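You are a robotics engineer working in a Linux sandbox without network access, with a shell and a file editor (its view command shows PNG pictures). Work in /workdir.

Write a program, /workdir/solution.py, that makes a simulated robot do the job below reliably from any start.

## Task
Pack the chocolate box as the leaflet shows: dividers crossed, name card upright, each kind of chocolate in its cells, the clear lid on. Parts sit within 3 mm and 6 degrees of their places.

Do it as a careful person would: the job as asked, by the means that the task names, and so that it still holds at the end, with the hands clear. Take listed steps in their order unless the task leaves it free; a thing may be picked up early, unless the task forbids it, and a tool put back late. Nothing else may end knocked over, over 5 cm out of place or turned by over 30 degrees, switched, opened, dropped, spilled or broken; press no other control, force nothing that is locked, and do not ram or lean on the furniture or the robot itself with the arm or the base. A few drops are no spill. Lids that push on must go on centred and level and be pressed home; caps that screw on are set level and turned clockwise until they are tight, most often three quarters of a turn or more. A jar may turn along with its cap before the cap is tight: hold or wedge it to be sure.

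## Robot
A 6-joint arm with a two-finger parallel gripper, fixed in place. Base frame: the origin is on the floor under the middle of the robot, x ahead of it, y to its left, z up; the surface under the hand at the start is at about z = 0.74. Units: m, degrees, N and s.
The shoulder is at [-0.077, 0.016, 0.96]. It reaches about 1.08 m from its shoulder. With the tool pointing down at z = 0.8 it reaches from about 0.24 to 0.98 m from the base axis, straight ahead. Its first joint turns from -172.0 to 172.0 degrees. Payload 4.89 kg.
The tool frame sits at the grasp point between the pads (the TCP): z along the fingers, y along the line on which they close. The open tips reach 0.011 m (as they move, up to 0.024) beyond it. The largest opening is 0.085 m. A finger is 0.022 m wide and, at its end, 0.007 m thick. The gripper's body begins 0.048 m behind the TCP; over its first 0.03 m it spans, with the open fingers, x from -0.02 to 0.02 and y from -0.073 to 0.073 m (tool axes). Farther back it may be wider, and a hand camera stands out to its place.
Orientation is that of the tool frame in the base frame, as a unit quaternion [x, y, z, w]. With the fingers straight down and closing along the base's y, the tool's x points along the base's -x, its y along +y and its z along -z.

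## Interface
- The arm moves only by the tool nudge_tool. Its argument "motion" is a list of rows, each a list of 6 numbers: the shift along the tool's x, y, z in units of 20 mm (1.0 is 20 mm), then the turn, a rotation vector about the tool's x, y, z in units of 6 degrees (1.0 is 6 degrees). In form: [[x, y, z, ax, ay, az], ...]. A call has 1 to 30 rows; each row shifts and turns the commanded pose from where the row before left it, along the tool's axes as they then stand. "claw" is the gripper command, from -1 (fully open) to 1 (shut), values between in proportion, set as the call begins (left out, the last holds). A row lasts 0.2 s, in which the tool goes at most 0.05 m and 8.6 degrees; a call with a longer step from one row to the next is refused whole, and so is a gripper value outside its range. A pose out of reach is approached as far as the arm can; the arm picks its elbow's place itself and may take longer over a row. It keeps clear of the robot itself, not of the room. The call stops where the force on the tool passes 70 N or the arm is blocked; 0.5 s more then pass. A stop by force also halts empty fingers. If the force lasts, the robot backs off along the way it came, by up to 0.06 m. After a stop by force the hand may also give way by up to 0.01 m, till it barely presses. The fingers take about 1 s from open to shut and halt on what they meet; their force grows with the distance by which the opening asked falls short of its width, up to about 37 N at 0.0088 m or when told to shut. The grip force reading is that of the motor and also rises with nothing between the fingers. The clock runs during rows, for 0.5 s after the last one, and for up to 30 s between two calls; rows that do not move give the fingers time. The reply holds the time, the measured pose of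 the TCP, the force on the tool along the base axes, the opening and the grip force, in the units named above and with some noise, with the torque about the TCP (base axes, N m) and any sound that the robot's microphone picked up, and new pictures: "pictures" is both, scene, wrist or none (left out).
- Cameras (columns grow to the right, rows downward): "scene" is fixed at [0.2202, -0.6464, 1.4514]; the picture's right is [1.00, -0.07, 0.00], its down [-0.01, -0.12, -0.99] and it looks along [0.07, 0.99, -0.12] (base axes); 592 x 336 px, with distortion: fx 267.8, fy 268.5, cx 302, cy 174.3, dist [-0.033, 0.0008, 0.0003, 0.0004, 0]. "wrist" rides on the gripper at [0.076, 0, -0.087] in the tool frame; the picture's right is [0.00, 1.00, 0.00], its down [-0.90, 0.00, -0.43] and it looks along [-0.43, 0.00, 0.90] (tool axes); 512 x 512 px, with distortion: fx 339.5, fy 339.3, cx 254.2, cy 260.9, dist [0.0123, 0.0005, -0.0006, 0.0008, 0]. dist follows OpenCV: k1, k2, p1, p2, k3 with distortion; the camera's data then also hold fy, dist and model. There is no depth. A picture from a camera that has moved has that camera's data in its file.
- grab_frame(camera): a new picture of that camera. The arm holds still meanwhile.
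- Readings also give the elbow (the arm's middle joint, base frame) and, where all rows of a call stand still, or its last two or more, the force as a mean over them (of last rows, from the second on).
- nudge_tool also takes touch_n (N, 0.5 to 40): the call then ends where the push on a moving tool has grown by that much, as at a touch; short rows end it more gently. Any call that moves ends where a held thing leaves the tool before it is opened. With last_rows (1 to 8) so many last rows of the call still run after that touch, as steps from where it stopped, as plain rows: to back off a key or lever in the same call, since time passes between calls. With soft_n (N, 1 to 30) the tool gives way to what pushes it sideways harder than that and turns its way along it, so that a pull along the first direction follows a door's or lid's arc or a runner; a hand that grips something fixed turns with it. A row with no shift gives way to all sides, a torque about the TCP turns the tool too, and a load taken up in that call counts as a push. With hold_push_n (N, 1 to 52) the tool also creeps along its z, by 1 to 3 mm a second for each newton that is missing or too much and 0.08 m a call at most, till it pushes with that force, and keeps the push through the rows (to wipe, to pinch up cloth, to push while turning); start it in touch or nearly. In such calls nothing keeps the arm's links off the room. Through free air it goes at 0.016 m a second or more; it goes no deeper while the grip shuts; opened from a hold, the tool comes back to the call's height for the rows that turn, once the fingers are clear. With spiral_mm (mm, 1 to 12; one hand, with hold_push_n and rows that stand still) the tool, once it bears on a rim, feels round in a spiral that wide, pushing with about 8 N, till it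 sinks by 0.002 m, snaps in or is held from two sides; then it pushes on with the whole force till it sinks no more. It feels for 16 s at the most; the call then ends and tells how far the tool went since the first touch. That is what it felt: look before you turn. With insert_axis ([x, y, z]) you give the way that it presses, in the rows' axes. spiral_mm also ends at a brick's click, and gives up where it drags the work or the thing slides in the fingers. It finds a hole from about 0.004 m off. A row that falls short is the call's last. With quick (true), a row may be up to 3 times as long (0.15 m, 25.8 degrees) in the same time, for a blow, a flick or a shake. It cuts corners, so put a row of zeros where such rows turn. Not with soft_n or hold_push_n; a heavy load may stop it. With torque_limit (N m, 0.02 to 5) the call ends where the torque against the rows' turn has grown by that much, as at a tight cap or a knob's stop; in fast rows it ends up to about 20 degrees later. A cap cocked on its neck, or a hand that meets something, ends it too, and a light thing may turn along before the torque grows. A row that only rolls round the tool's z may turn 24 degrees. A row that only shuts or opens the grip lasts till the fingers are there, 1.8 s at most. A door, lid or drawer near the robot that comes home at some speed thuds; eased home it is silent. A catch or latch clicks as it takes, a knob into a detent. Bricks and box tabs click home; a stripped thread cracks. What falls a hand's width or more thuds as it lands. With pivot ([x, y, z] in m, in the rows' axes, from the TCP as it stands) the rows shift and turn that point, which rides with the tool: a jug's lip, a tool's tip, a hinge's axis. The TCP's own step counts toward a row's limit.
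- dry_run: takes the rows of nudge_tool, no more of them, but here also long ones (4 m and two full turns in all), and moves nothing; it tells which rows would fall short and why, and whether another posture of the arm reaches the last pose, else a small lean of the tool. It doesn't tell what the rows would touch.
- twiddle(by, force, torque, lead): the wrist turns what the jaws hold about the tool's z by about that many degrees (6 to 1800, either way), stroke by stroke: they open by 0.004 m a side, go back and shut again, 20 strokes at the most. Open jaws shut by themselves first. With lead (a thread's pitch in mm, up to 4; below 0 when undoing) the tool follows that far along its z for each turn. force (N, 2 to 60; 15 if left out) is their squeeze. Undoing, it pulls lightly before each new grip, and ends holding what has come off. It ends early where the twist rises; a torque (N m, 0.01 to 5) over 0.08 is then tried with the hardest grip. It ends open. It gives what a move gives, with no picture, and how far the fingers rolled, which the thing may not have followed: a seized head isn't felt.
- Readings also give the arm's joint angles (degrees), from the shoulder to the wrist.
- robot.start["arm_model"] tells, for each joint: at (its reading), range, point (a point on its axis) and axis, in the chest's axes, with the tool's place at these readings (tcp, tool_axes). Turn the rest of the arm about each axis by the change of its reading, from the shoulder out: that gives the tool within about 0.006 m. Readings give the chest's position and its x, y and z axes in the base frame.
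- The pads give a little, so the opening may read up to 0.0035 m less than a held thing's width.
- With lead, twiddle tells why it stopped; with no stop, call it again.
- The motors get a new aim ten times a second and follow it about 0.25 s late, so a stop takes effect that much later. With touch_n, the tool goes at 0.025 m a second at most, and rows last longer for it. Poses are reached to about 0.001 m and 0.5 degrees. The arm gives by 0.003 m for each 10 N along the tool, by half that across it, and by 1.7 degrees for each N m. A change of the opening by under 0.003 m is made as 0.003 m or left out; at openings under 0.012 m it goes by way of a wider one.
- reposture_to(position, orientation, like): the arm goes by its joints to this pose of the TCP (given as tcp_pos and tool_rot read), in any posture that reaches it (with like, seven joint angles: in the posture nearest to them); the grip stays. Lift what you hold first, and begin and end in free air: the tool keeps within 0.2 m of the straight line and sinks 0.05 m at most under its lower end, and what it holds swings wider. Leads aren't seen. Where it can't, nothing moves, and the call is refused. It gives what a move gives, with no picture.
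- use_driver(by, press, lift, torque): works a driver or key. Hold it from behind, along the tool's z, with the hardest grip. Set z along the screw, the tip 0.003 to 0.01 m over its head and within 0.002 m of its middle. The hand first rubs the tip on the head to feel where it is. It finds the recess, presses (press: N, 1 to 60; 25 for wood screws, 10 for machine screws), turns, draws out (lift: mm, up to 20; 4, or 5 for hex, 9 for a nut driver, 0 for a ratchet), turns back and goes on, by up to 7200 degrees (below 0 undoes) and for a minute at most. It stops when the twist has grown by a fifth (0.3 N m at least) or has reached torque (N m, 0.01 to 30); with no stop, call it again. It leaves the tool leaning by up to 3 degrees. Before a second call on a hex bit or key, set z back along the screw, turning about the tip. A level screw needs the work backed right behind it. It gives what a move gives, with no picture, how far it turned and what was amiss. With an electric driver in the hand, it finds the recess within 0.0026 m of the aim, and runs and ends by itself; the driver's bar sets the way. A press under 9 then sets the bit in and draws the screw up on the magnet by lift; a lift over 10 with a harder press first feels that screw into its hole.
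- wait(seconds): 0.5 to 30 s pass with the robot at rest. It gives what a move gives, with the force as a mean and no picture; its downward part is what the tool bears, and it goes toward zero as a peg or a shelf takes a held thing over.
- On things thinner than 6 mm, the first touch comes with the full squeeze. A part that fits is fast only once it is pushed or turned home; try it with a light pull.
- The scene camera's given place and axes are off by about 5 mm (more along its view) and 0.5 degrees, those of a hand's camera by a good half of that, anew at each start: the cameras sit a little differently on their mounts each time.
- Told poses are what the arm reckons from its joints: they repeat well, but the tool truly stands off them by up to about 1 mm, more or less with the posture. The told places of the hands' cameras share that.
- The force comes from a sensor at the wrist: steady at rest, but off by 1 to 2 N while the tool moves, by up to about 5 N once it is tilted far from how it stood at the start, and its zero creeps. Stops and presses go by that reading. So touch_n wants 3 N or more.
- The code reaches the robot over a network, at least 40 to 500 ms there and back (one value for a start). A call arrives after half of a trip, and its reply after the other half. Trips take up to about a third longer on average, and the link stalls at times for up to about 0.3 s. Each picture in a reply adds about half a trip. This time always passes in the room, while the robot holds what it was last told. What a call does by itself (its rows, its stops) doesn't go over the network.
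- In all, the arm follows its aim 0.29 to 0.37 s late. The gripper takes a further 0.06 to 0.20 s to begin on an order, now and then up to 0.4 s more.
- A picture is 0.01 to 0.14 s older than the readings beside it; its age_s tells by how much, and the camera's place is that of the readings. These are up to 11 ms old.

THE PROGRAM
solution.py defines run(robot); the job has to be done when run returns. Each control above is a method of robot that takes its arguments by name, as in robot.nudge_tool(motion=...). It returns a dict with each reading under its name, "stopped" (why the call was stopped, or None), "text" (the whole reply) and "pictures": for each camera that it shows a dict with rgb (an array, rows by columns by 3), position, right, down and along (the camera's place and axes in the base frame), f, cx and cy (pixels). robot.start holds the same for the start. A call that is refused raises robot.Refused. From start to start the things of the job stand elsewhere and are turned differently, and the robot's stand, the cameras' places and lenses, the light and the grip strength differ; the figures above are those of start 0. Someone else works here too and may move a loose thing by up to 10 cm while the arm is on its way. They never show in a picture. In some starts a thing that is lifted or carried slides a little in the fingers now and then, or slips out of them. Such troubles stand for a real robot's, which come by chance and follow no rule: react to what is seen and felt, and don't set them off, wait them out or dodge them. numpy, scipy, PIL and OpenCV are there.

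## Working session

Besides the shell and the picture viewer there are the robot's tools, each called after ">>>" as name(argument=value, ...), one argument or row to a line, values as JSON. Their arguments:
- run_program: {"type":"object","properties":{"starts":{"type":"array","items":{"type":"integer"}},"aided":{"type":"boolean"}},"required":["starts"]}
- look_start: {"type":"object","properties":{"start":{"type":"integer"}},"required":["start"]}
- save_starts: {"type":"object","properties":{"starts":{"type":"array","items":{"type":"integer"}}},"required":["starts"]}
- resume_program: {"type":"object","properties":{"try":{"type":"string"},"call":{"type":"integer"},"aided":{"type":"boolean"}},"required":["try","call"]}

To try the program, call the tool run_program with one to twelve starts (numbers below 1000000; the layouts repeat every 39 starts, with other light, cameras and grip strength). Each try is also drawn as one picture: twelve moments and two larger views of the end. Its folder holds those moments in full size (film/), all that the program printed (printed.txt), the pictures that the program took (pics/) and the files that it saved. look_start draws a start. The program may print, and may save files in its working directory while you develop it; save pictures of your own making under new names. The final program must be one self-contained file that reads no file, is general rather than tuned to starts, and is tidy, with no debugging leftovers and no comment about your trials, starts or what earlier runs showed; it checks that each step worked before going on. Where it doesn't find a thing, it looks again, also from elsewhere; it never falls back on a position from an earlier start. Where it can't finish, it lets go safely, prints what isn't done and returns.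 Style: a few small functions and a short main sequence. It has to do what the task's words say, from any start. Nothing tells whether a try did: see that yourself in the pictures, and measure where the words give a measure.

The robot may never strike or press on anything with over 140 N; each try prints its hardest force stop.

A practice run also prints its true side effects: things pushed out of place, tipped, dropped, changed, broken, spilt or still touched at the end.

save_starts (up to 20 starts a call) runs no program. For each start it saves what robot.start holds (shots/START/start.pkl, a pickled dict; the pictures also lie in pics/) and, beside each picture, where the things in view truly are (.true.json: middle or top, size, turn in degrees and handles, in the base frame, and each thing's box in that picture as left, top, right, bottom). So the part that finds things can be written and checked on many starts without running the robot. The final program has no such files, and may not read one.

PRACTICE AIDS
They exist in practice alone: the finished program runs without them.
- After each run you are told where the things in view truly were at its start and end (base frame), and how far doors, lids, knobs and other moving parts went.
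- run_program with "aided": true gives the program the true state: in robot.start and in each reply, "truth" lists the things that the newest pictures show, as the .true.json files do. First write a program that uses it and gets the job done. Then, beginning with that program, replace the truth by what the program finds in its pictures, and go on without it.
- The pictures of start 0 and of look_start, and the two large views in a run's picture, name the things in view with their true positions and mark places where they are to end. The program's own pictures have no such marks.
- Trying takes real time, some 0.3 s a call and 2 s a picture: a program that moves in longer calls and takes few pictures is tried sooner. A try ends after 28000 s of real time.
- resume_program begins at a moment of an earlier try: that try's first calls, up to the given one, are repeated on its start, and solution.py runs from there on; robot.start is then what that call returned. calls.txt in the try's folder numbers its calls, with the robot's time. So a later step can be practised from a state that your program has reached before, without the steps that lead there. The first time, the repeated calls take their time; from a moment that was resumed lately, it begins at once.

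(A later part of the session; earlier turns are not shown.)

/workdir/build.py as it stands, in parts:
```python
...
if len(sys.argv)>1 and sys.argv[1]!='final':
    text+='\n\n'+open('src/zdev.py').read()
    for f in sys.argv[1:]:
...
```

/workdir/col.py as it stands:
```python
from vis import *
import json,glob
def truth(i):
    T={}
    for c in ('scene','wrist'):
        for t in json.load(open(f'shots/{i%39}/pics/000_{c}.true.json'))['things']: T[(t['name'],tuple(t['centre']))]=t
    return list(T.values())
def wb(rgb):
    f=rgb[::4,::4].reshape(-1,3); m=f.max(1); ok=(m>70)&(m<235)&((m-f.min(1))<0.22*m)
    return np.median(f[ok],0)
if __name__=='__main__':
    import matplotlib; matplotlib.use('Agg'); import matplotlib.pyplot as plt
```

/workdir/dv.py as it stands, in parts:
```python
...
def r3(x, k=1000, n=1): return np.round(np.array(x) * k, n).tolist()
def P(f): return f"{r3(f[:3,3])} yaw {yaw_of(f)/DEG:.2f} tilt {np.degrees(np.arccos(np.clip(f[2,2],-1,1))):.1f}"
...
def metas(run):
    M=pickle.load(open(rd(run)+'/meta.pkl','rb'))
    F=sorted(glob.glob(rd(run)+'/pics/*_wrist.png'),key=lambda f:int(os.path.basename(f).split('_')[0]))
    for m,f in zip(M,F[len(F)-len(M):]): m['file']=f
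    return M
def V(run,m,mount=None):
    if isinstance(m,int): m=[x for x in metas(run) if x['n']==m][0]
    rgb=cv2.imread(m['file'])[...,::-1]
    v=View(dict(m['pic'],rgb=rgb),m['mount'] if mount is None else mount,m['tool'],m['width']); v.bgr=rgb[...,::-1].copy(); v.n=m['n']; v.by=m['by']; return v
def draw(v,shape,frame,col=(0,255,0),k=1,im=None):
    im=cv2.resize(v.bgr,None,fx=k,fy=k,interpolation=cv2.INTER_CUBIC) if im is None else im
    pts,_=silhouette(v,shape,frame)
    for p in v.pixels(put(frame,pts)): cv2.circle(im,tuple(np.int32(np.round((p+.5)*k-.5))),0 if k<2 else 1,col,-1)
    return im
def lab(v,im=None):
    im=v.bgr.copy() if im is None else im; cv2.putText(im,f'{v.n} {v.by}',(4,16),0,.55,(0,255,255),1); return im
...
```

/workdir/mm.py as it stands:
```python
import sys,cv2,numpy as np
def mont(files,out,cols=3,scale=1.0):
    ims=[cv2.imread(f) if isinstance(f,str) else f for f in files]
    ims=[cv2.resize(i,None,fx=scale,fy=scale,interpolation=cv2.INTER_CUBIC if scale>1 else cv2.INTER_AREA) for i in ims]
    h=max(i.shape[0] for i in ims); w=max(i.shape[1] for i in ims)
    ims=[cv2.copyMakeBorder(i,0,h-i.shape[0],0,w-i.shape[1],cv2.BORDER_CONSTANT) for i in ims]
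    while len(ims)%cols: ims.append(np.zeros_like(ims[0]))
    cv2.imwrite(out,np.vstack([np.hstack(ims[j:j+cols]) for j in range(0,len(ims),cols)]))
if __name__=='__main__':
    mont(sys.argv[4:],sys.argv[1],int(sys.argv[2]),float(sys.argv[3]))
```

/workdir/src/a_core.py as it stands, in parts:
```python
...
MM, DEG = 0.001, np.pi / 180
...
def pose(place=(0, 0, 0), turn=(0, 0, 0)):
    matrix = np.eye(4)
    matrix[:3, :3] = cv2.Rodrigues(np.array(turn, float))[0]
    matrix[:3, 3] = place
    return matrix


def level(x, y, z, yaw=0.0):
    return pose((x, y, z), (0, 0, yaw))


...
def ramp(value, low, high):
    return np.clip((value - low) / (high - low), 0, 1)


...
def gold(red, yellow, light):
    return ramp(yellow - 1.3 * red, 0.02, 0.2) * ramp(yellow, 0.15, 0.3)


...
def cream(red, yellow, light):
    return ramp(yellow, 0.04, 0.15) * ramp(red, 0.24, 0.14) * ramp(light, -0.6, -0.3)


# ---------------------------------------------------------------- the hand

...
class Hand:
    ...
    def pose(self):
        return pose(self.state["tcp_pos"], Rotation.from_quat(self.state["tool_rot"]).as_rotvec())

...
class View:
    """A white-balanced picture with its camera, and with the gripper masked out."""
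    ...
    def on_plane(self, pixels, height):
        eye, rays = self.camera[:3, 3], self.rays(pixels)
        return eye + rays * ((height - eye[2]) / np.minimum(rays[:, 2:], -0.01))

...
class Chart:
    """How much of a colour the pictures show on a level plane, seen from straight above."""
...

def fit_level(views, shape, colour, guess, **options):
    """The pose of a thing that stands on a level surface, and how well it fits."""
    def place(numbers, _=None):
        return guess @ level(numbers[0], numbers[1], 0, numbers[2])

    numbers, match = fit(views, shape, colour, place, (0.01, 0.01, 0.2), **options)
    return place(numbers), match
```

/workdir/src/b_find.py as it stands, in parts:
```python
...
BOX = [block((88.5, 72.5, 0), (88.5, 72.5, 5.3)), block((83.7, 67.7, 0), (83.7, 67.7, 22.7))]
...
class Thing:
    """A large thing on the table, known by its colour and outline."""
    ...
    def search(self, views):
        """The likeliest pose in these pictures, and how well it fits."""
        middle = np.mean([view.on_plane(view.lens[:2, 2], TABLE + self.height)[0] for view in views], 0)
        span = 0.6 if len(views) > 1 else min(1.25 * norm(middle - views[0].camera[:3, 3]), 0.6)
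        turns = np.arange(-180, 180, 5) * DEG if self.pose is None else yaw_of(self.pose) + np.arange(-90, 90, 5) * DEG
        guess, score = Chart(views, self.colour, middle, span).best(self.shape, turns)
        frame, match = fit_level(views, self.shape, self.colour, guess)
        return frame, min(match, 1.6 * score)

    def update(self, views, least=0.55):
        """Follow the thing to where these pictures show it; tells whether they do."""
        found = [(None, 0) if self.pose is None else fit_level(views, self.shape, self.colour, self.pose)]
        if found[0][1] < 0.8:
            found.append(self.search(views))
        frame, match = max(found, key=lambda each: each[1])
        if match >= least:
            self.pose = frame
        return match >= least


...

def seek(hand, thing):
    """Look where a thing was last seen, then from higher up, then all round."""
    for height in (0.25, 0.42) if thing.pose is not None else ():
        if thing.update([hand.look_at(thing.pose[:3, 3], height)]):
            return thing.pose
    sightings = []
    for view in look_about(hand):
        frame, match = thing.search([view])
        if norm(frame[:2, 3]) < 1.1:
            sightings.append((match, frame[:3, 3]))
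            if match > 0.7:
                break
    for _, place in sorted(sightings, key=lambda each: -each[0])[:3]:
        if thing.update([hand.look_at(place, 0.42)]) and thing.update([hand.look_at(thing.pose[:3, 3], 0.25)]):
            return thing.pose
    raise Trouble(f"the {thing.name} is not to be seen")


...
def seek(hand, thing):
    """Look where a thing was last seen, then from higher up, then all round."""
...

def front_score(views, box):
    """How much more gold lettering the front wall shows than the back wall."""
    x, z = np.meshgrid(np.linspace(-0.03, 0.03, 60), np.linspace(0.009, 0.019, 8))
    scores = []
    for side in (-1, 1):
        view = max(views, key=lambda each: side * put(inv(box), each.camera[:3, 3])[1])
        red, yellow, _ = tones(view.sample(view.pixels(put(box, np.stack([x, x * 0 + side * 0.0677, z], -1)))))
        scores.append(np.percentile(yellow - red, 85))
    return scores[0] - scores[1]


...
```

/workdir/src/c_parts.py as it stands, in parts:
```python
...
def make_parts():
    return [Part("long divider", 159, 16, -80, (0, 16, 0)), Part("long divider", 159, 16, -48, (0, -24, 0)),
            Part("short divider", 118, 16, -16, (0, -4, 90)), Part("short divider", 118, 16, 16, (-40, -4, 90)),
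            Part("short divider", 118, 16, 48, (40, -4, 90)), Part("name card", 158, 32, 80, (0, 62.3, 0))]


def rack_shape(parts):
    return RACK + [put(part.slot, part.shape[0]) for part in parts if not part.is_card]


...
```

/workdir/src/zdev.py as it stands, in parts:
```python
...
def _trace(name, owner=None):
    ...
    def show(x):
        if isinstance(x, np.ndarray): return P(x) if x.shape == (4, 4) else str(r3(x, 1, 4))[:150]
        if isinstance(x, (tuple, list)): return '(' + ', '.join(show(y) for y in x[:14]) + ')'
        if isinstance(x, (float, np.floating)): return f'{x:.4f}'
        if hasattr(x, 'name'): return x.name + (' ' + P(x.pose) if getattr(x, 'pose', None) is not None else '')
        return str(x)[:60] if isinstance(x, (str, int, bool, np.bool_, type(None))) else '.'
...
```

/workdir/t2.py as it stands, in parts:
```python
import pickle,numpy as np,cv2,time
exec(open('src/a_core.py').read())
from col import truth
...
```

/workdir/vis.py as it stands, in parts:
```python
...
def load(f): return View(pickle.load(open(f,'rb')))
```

View /workdir/tmp/m.png

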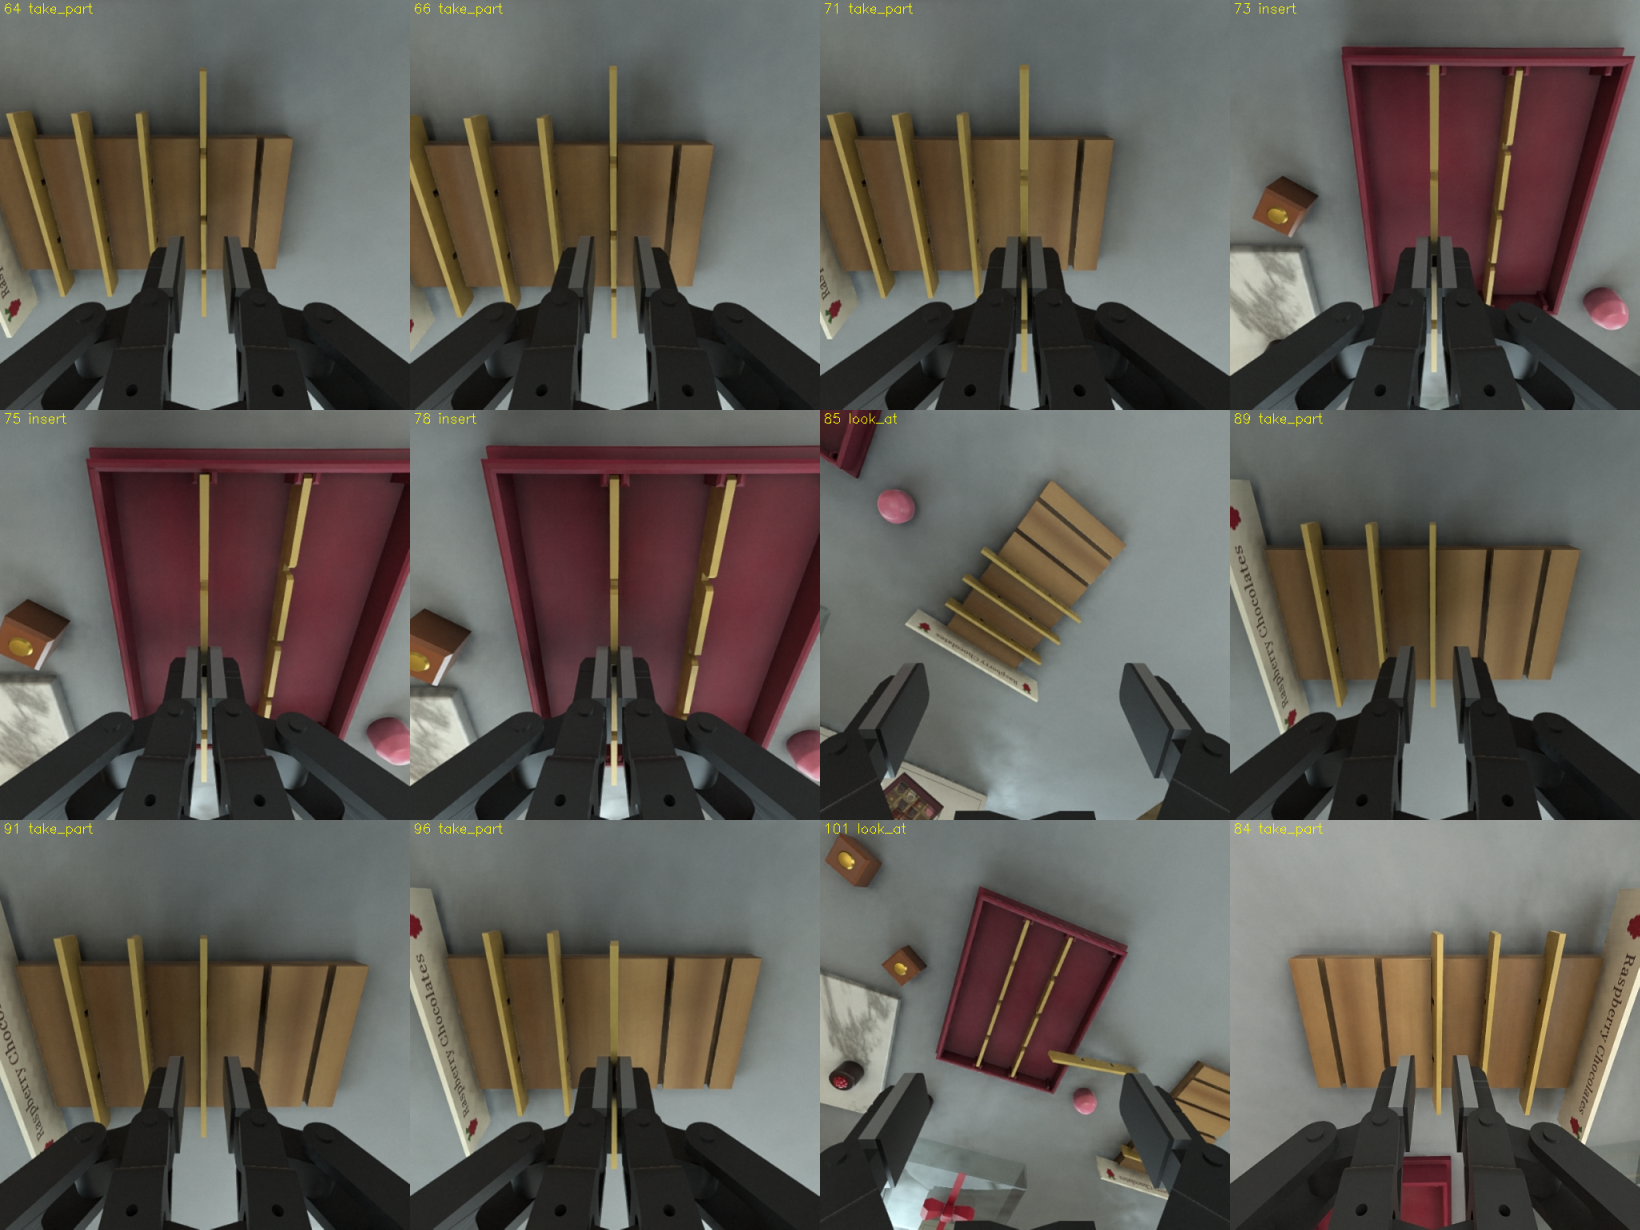

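```bash
cd /workdir && python - <<'EOF'
s=open('src/zdev.py').read()
s=s.replace("if isinstance(x, np.ndarray): return P(x) if x.shape == (4, 4) else str(r3(x, 1, 4))[:150]","if isinstance(x, np.ndarray): return P(x) if x.shape == (4, 4) else str(r3(x, 1, 4))[:150] if x.ndim < 2 else '#'")
open('src/zdev.py','w').write(s)
EOF
grep -E "fit_level|claw.: 1|STOP s" runs/009_start78/dev.txt | sed 's/(\[\[.*\]\]), //; s/\[\[.*\]\]//' | tail -22 | cut -c1-170; cat > t6.py <<'EOF'
from dv import *
M=metas('009_start80'); a=[lab(V('009_start80',m)) for m in M]
v=V('009_start78',metas('009_start78')[-2])
r,y,l=v.tones
for row in (160,250,300): print(row,[(round(float(r[row,c]),2),round(float(y[row,c]),2),round(float(l[row,c]),2)) for c in (245,252,258,262,270,280)])
g=np.uint8(np.dstack([gold(*v.tones)]*3)*255)
mont(a+[g],'tmp/m.png',3,.7)
EOF
python t6.py
```

```text
 fit_level((.), ([[-0.0885, -0.0725, 0.0], [-0.0885, 0.0725, 0.0], [0.0885, -0.0725, 0.0], [0.0885, 0.0725, 0.0], [-0.0885, -0.0725, 0.0053], [-0.0885, 0.0725, 0.0053], [
 fit_level((.), ([[-0.0885, -0.0725, 0.0], [-0.0885, 0.0725, 0.0], [0.0885, -0.0725, 0.0], [0.0885, 0.0725, 0.0], [-0.0885, -0.0725, 0.0053], [-0.0885, 0.0725, 0.0053], [
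 fit_level((., ., ., ., ., .), ([[-0.045, -0.097, 0.0], [-0.045, 0.097, 0.0], [0.045, -0.097, 0.0], [0.045, 0.097, 0.0], [-0.045, -0.097, 0.014], [-0.045, 0.097, 0.014], 
 fit_level((., ., ., ., ., .), ([[-0.005, -0.0723, 0.0369], [-0.005, 0.0723, 0.0369], [0.005, -0.0723, 0.0369], [0.005, 0.0723, 0.0369], [-0.005, -0.0723, 0.0372], [-0.00
 fit_level((.), ([[-0.045, -0.097, 0.0], [-0.045, 0.097, 0.0], [0.045, -0.097, 0.0], [0.045, 0.097, 0.0], [-0.045, -0.097, 0.014], [-0.045, 0.097, 0.014], [0.045, -0.0, [
 fit_level((.), ([[-0.0765, -0.0015, 0.0], [-0.0765, 0.0015, 0.0], [0.0765, -0.0015, 0.0], [0.0765, 0.0015, 0.0], [-0.0795, -0.0015, 0.004], [-0.0795, 0.0015, 0.004], ), 
 fit_level((.), ([[-0.0765, -0.0015, 0.0], [-0.0765, 0.0015, 0.0], [0.0765, -0.0015, 0.0], [0.0765, 0.0015, 0.0], [-0.0795, -0.0015, 0.004], [-0.0795, 0.0015, 0.004], ), 
   #38 nudge_tool {'claw': 1.0} tcp [0.1776, 0.6878, 0.7797] F [0.0, -0.3, 0.6] w 0.0027 g 30.4 STOP None []
 fit_level((.), ([[-0.0885, -0.0725, 0.0], [-0.0885, 0.0725, 0.0], [0.0885, -0.0725, 0.0], [0.0885, 0.0725, 0.0], [-0.0885, -0.0725, 0.0053], [-0.0885, 0.0725, 0.0053], [
 fit_level((.), ([[-0.0885, -0.0725, 0.0], [-0.0885, 0.0725, 0.0], [0.0885, -0.0725, 0.0], [0.0885, 0.0725, 0.0], [-0.0885, -0.0725, 0.0053], [-0.0885, 0.0725, 0.0053], [
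   #47 nudge_tool {'touch_n': 6} tcp [0.3966, 0.668, 0.7766] F [-0.1, 0.8, 1.6] w 0.0027 g 30.7 STOP stopped in row 15: the force on the tool changed by as much as was as
 fit_level((.), ([[-0.045, -0.097, 0.0], [-0.045, 0.097, 0.0], [0.045, -0.097, 0.0], [0.045, 0.097, 0.0], [-0.045, -0.097, 0.014], [-0.045, 0.097, 0.014], [0.045, -0.0, [
 fit_level((.), ([[-0.0765, -0.0015, 0.0], [-0.0765, 0.0015, 0.0], [0.0765, -0.0015, 0.0], [0.0765, 0.0015, 0.0], [-0.0795, -0.0015, 0.004], [-0.0795, 0.0015, 0.004], ), 
 fit_level((.), ([[-0.0765, -0.0015, 0.0], [-0.0765, 0.0015, 0.0], [0.0765, -0.0015, 0.0], [0.0765, 0.0015, 0.0], [-0.0795, -0.0015, 0.004], [-0.0795, 0.0015, 0.004], ), 
   #63 nudge_tool {'claw': 1.0} tcp [0.1848, 0.7201, 0.7802] F [0.1, 0.3, 0.5] w 0.0027 g 30.2 STOP None []
 fit_level((.), ([[-0.0885, -0.0725, 0.0], [-0.0885, 0.0725, 0.0], [0.0885, -0.0725, 0.0], [0.0885, 0.0725, 0.0], [-0.0885, -0.0725, 0.0053], [-0.0885, 0.0725, 0.0053], [
 fit_level((.), ([[-0.0885, -0.0725, 0.0], [-0.0885, 0.0725, 0.0], [0.0885, -0.0725, 0.0], [0.0885, 0.0725, 0.0], [-0.0885, -0.0725, 0.0053], [-0.0885, 0.0725, 0.0053], [
   #72 nudge_tool {'touch_n': 6} tcp [0.3891, 0.6287, 0.7771] F [0.8, 0.4, 0.9] w 0.0027 g 30.5 STOP stopped in row 15: the force on the tool changed by as much as was as
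 fit_level((.), ([[-0.045, -0.097, 0.0], [-0.045, 0.097, 0.0], [0.045, -0.097, 0.0], [0.045, 0.097, 0.0], [-0.045, -0.097, 0.014], [-0.045, 0.097, 0.014], [0.045, -0.0, [
 fit_level((.), ([[-0.045, -0.097, 0.0], [-0.045, 0.097, 0.0], [0.045, -0.097, 0.0], [0.045, 0.097, 0.0], [-0.045, -0.097, 0.014], [-0.045, 0.097, 0.014], [0.045, -0.0, [
 fit_level((.), ([[-0.056, -0.0015, 0.0], [-0.056, 0.0015, 0.0], [0.056, -0.0015, 0.0], [0.056, 0.0015, 0.0], [-0.059, -0.0015, 0.004], [-0.059, 0.0015, 0.004], [0.059), 
 fit_level((.), ([[-0.0885, -0.0725, 0.0], [-0.0885, 0.0725, 0.0], [0.0885, -0.0725, 0.0], [0.0885, 0.0725, 0.0], [-0.0885, -0.0725, 0.0053], [-0.0885, 0.0725, 0.0053], [
160 [(0.01, 0.01, -0.38), (0.18, 0.32, -0.22), (0.22, 0.56, 0.1), (0.15, 0.46, 0.45), (-0.0, -0.02, -0.38), (0.0, 0.0, -0.3)]
250 [(0.27, 0.37, -0.14), (0.28, 0.51, -0.41), (0.22, 0.58, 0.15), (0.17, 0.53, 0.34), (0.26, 0.36, -0.17), (0.28, 0.36, -0.1)]
300 [(0.28, 0.39, -0.08), (0.27, 0.42, -0.48), (0.21, 0.57, 0.12), (0.17, 0.54, 0.31), (0.28, 0.38, -0.18), (0.11, 0.12, -0.84)]
```

View /workdir/tmp/m.png

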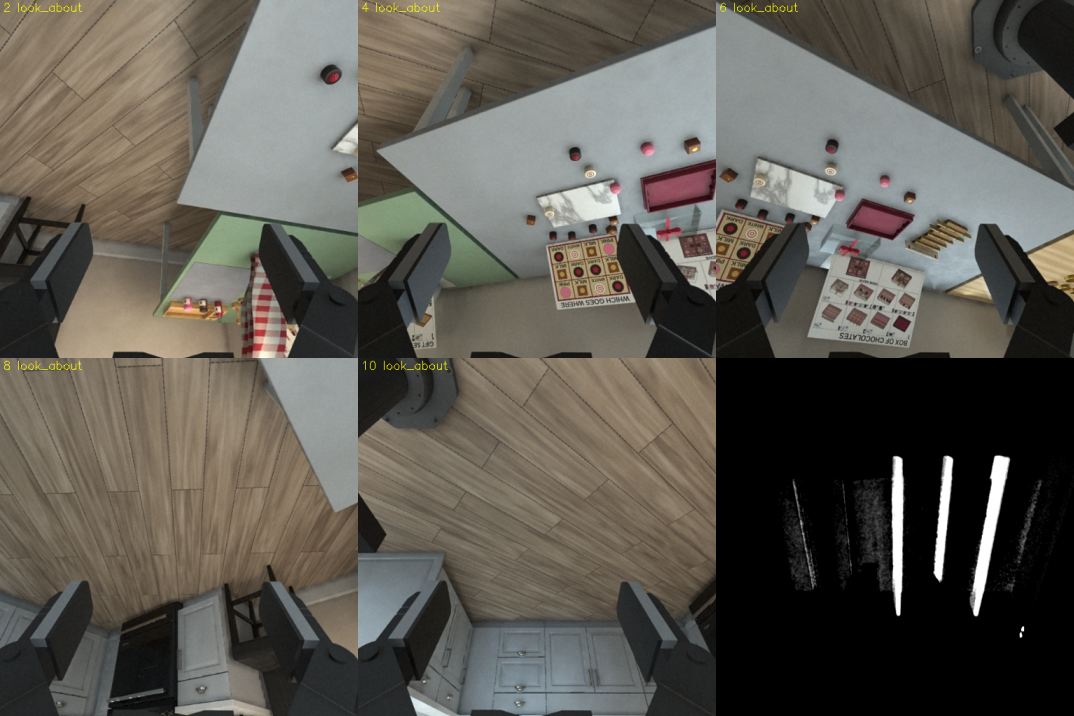

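```bash
cd /workdir && cat > t6.py <<'EOF'
from dv import *
box=Thing("box", BOX, crimson, .015)
out=[]
for m in metas('009_start80')[1:3]:
    v=V('009_start80',m); f,s=box.search([v]); print(P(f),s); out.append(draw(v,BOX,f))
    c=Chart([v],crimson,v.on_plane(v.lens[:2,2],.755)[0],.6); out.append(np.uint8(np.dstack([c.share]*3)*255))
M=metas('009_start78'); v0=V('009_start78',M[-3]); v=V('009_start78',M[-2]); parts=make_parts()
rack=Thing("rack", rack_shape(parts[2:]), warm, .016); rack.pose=level(.1948,.7658,.74,-12*DEG); print(rack.update([v0]),P(rack.pose)); out.append(draw(v0,rack.shape,rack.pose))
f=rack.pose@parts[2].slot; im=draw(v,parts[2].shape,f,(255,0,0)); f,s=fit_level([v],parts[2].shape,gold,f); print(P(f),s); out.append(draw(v,parts[2].shape,f,im=im))
mont(out,'tmp/m.png',3,1)
EOF
python t6.py; grep -E "fit_level" runs/009_start78/dev.txt | sed 's/.*-> //' | tail -14
```

```text
[352.4, 637.8, 740.0] yaw 91.71 tilt 0.0 0.46938775510204084
[350.3, 637.4, 740.0] yaw 90.96 tilt 0.0 0.41025641025641024
True [194.3, 767.4, 740.0] yaw -12.12 tilt 0.0
[191.8, 753.3, 748.0] yaw -9.72 tilt 0.0 0.3548387096774194
([194.0, 765.6, 740.0] yaw -12.02 tilt 0.0, 0.8073) [0.0s]
([177.5, 687.8, 748.0] yaw -12.09 tilt 0.0, 0.9764) [0.0s]
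([177.6, 687.7, 748.0] yaw -12.10 tilt 0.0, 0.9739) [0.0s]
([394.7, 652.3, 740.0] yaw -10.36 tilt 0.0, 0.9082) [0.0s]
([394.6, 652.5, 740.0] yaw -10.42 tilt 0.0, 0.9967) [0.0s]
([194.3, 765.9, 740.0] yaw -11.96 tilt 0.0, 0.8269) [0.0s]
([184.2, 719.4, 748.0] yaw -12.06 tilt 0.0, 0.9858) [0.0s]
([184.3, 719.7, 748.0] yaw -12.06 tilt 0.0, 0.9391) [0.0s]
([394.6, 652.7, 740.0] yaw -10.31 tilt 0.0, 0.9967) [0.0s]
([394.5, 652.8, 740.0] yaw -10.34 tilt 0.0, 0.9965) [0.0s]
([194.3, 767.4, 740.0] yaw -12.12 tilt 0.0, 0.7752) [0.0s]
([194.3, 767.4, 740.0] yaw -12.12 tilt 0.0, 0.7752) [0.0s]
([191.8, 753.3, 748.0] yaw -9.72 tilt 0.0, 0.3548) [0.0s]
([394.5, 652.3, 740.0] yaw -10.33 tilt 0.0, 1.0000) [0.0s]
```

View /workdir/tmp/m.png

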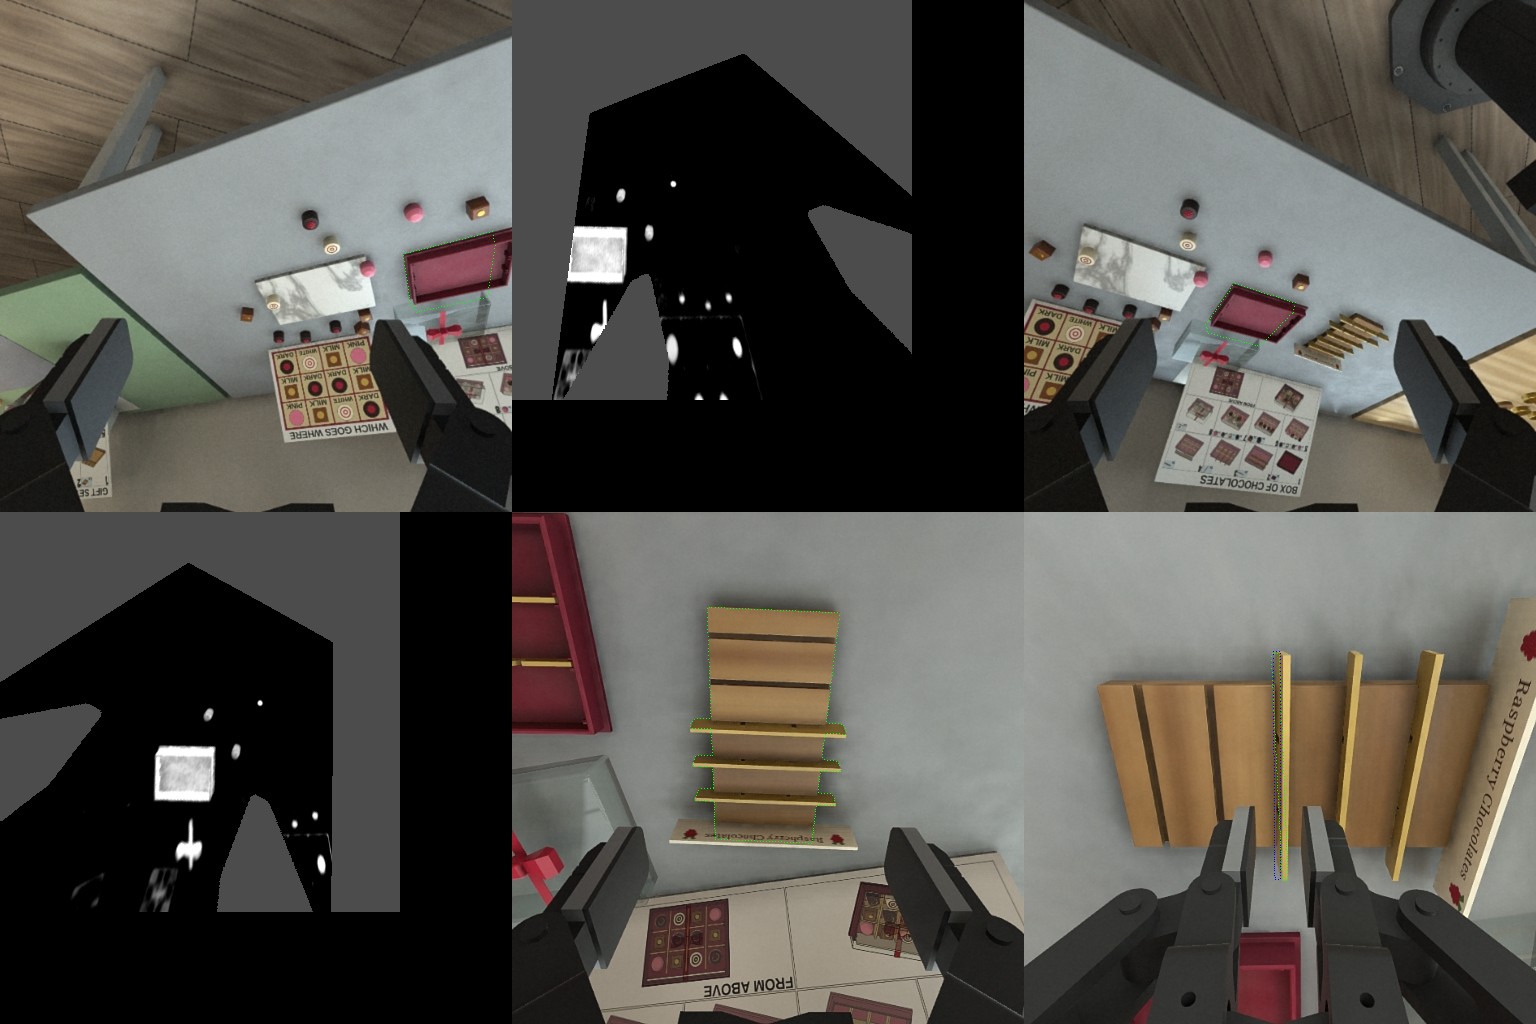

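```bash
cd /workdir && sed 's/(\[\[.*\]\]), //' runs/009_start80/dev.txt | sed 's/fit_level.*-> /fit -> /' | cut -c1-150
```

```text
  look #2 by look_about t=3.6
 fit -> ([842.2, 793.4, 740.0] yaw 45.00 tilt 0.0, 0.0000) [0.0s]
  look #4 by look_about t=8.4
 fit -> ([352.4, 637.8, 740.0] yaw 91.71 tilt 0.0, 0.4694) [0.0s]
  look #6 by look_about t=13.1
 fit -> ([350.3, 637.4, 740.0] yaw 90.96 tilt 0.0, 0.4103) [0.0s]
  look #8 by look_about t=20.7
 fit -> ([769.2, -496.0, 740.0] yaw 135.00 tilt 0.0, 0.0000) [0.0s]
  look #10 by look_about t=25.4
 fit -> ([213.6, -440.5, 740.0] yaw 80.00 tilt 0.0, 0.0000) [0.0s]
 seek TROUBLE the box is not to be seen
```

```bash
cd /workdir && python - <<'EOF'
s=open('src/b_find.py').read()
a=s.rindex('def seek('); b=s.index('def front_score(')
s=s[:a]+s[b:]
s=s.replace('''        frame, match = fit_level(views, self.shape, self.colour, guess)
        return frame, min(match, 1.6 * score)''','''        guesses = [guess] + [guess @ level(0, 0, 0, np.pi / 2)] * (self.pose is None)
        frame, match = best_of(fit_level(views, self.shape, self.colour, each, reaches=(20, 10, 5, 3)) for each in guesses)
        return frame, min(match, 1.6 * score)''')
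s=s.replace("frame, match = max(found, key=lambda each: each[1])","frame, match = best_of(found)")
open('src/b_find.py','w').write(s)
s=open('src/a_core.py').read()
s=s.replace('''def fit_level(''','''def best_of(fits):
    return max(fits, key=lambda each: each[1])


def fit_level(''')
s=s.replace('''# ---------------------------------------------------------------- the hand''','''def plain(red, yellow, light):
    return ramp(np.hypot(red, yellow), 0.16, 0.08) * ramp(light, -1.0, -0.7)


def rosy(red, yellow, light):
    return ramp(red - yellow, 0.15, 0.4) * ramp(light - red, -0.9, -0.5)


def brown(red, yellow, light):
    return ramp(red + yellow, 0.25, 0.5) * ramp(yellow, 0.02, 0.14) * ramp(red, 0.1, 0.2)


def black(red, yellow, light):
    return ramp(light - red, -0.55, -1.0) * ramp(yellow, 0.3, 0.15)


# ---------------------------------------------------------------- the hand''')
open('src/a_core.py','w').write(s)
EOF
cat > t7.py <<'EOF'
from dv import *
def L(f):
    r=pickle.load(open(f,'rb')); v=View(r['pictures']['wrist'],np.eye(4),pose(r['tcp_pos'],Rotation.from_quat(r['tool_rot']).as_rotvec()),r['width']); v.bgr=r['pictures']['wrist']['rgb'][...,::-1].copy(); return v
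if __name__=='__main__':
  out=[]
  for s,i in ((43,1),(45,2),(51,2),(62,2)):
    v=L(f'runs/007_start{s}/s{i}.pkl'); t=v.tones
    g=np.dstack([black(*t)+rosy(*t)+cream(*t),brown(*t)*.6+cream(*t),brown(*t)+rosy(*t)+cream(*t)])+plain(*t)[...,None]*.25
    out+=[v.bgr,np.uint8(np.clip(g,0,1)*255)]
  mont(out,'tmp/m.png',4,.9)
EOF
python t7.py
```

```text
(no output)
```

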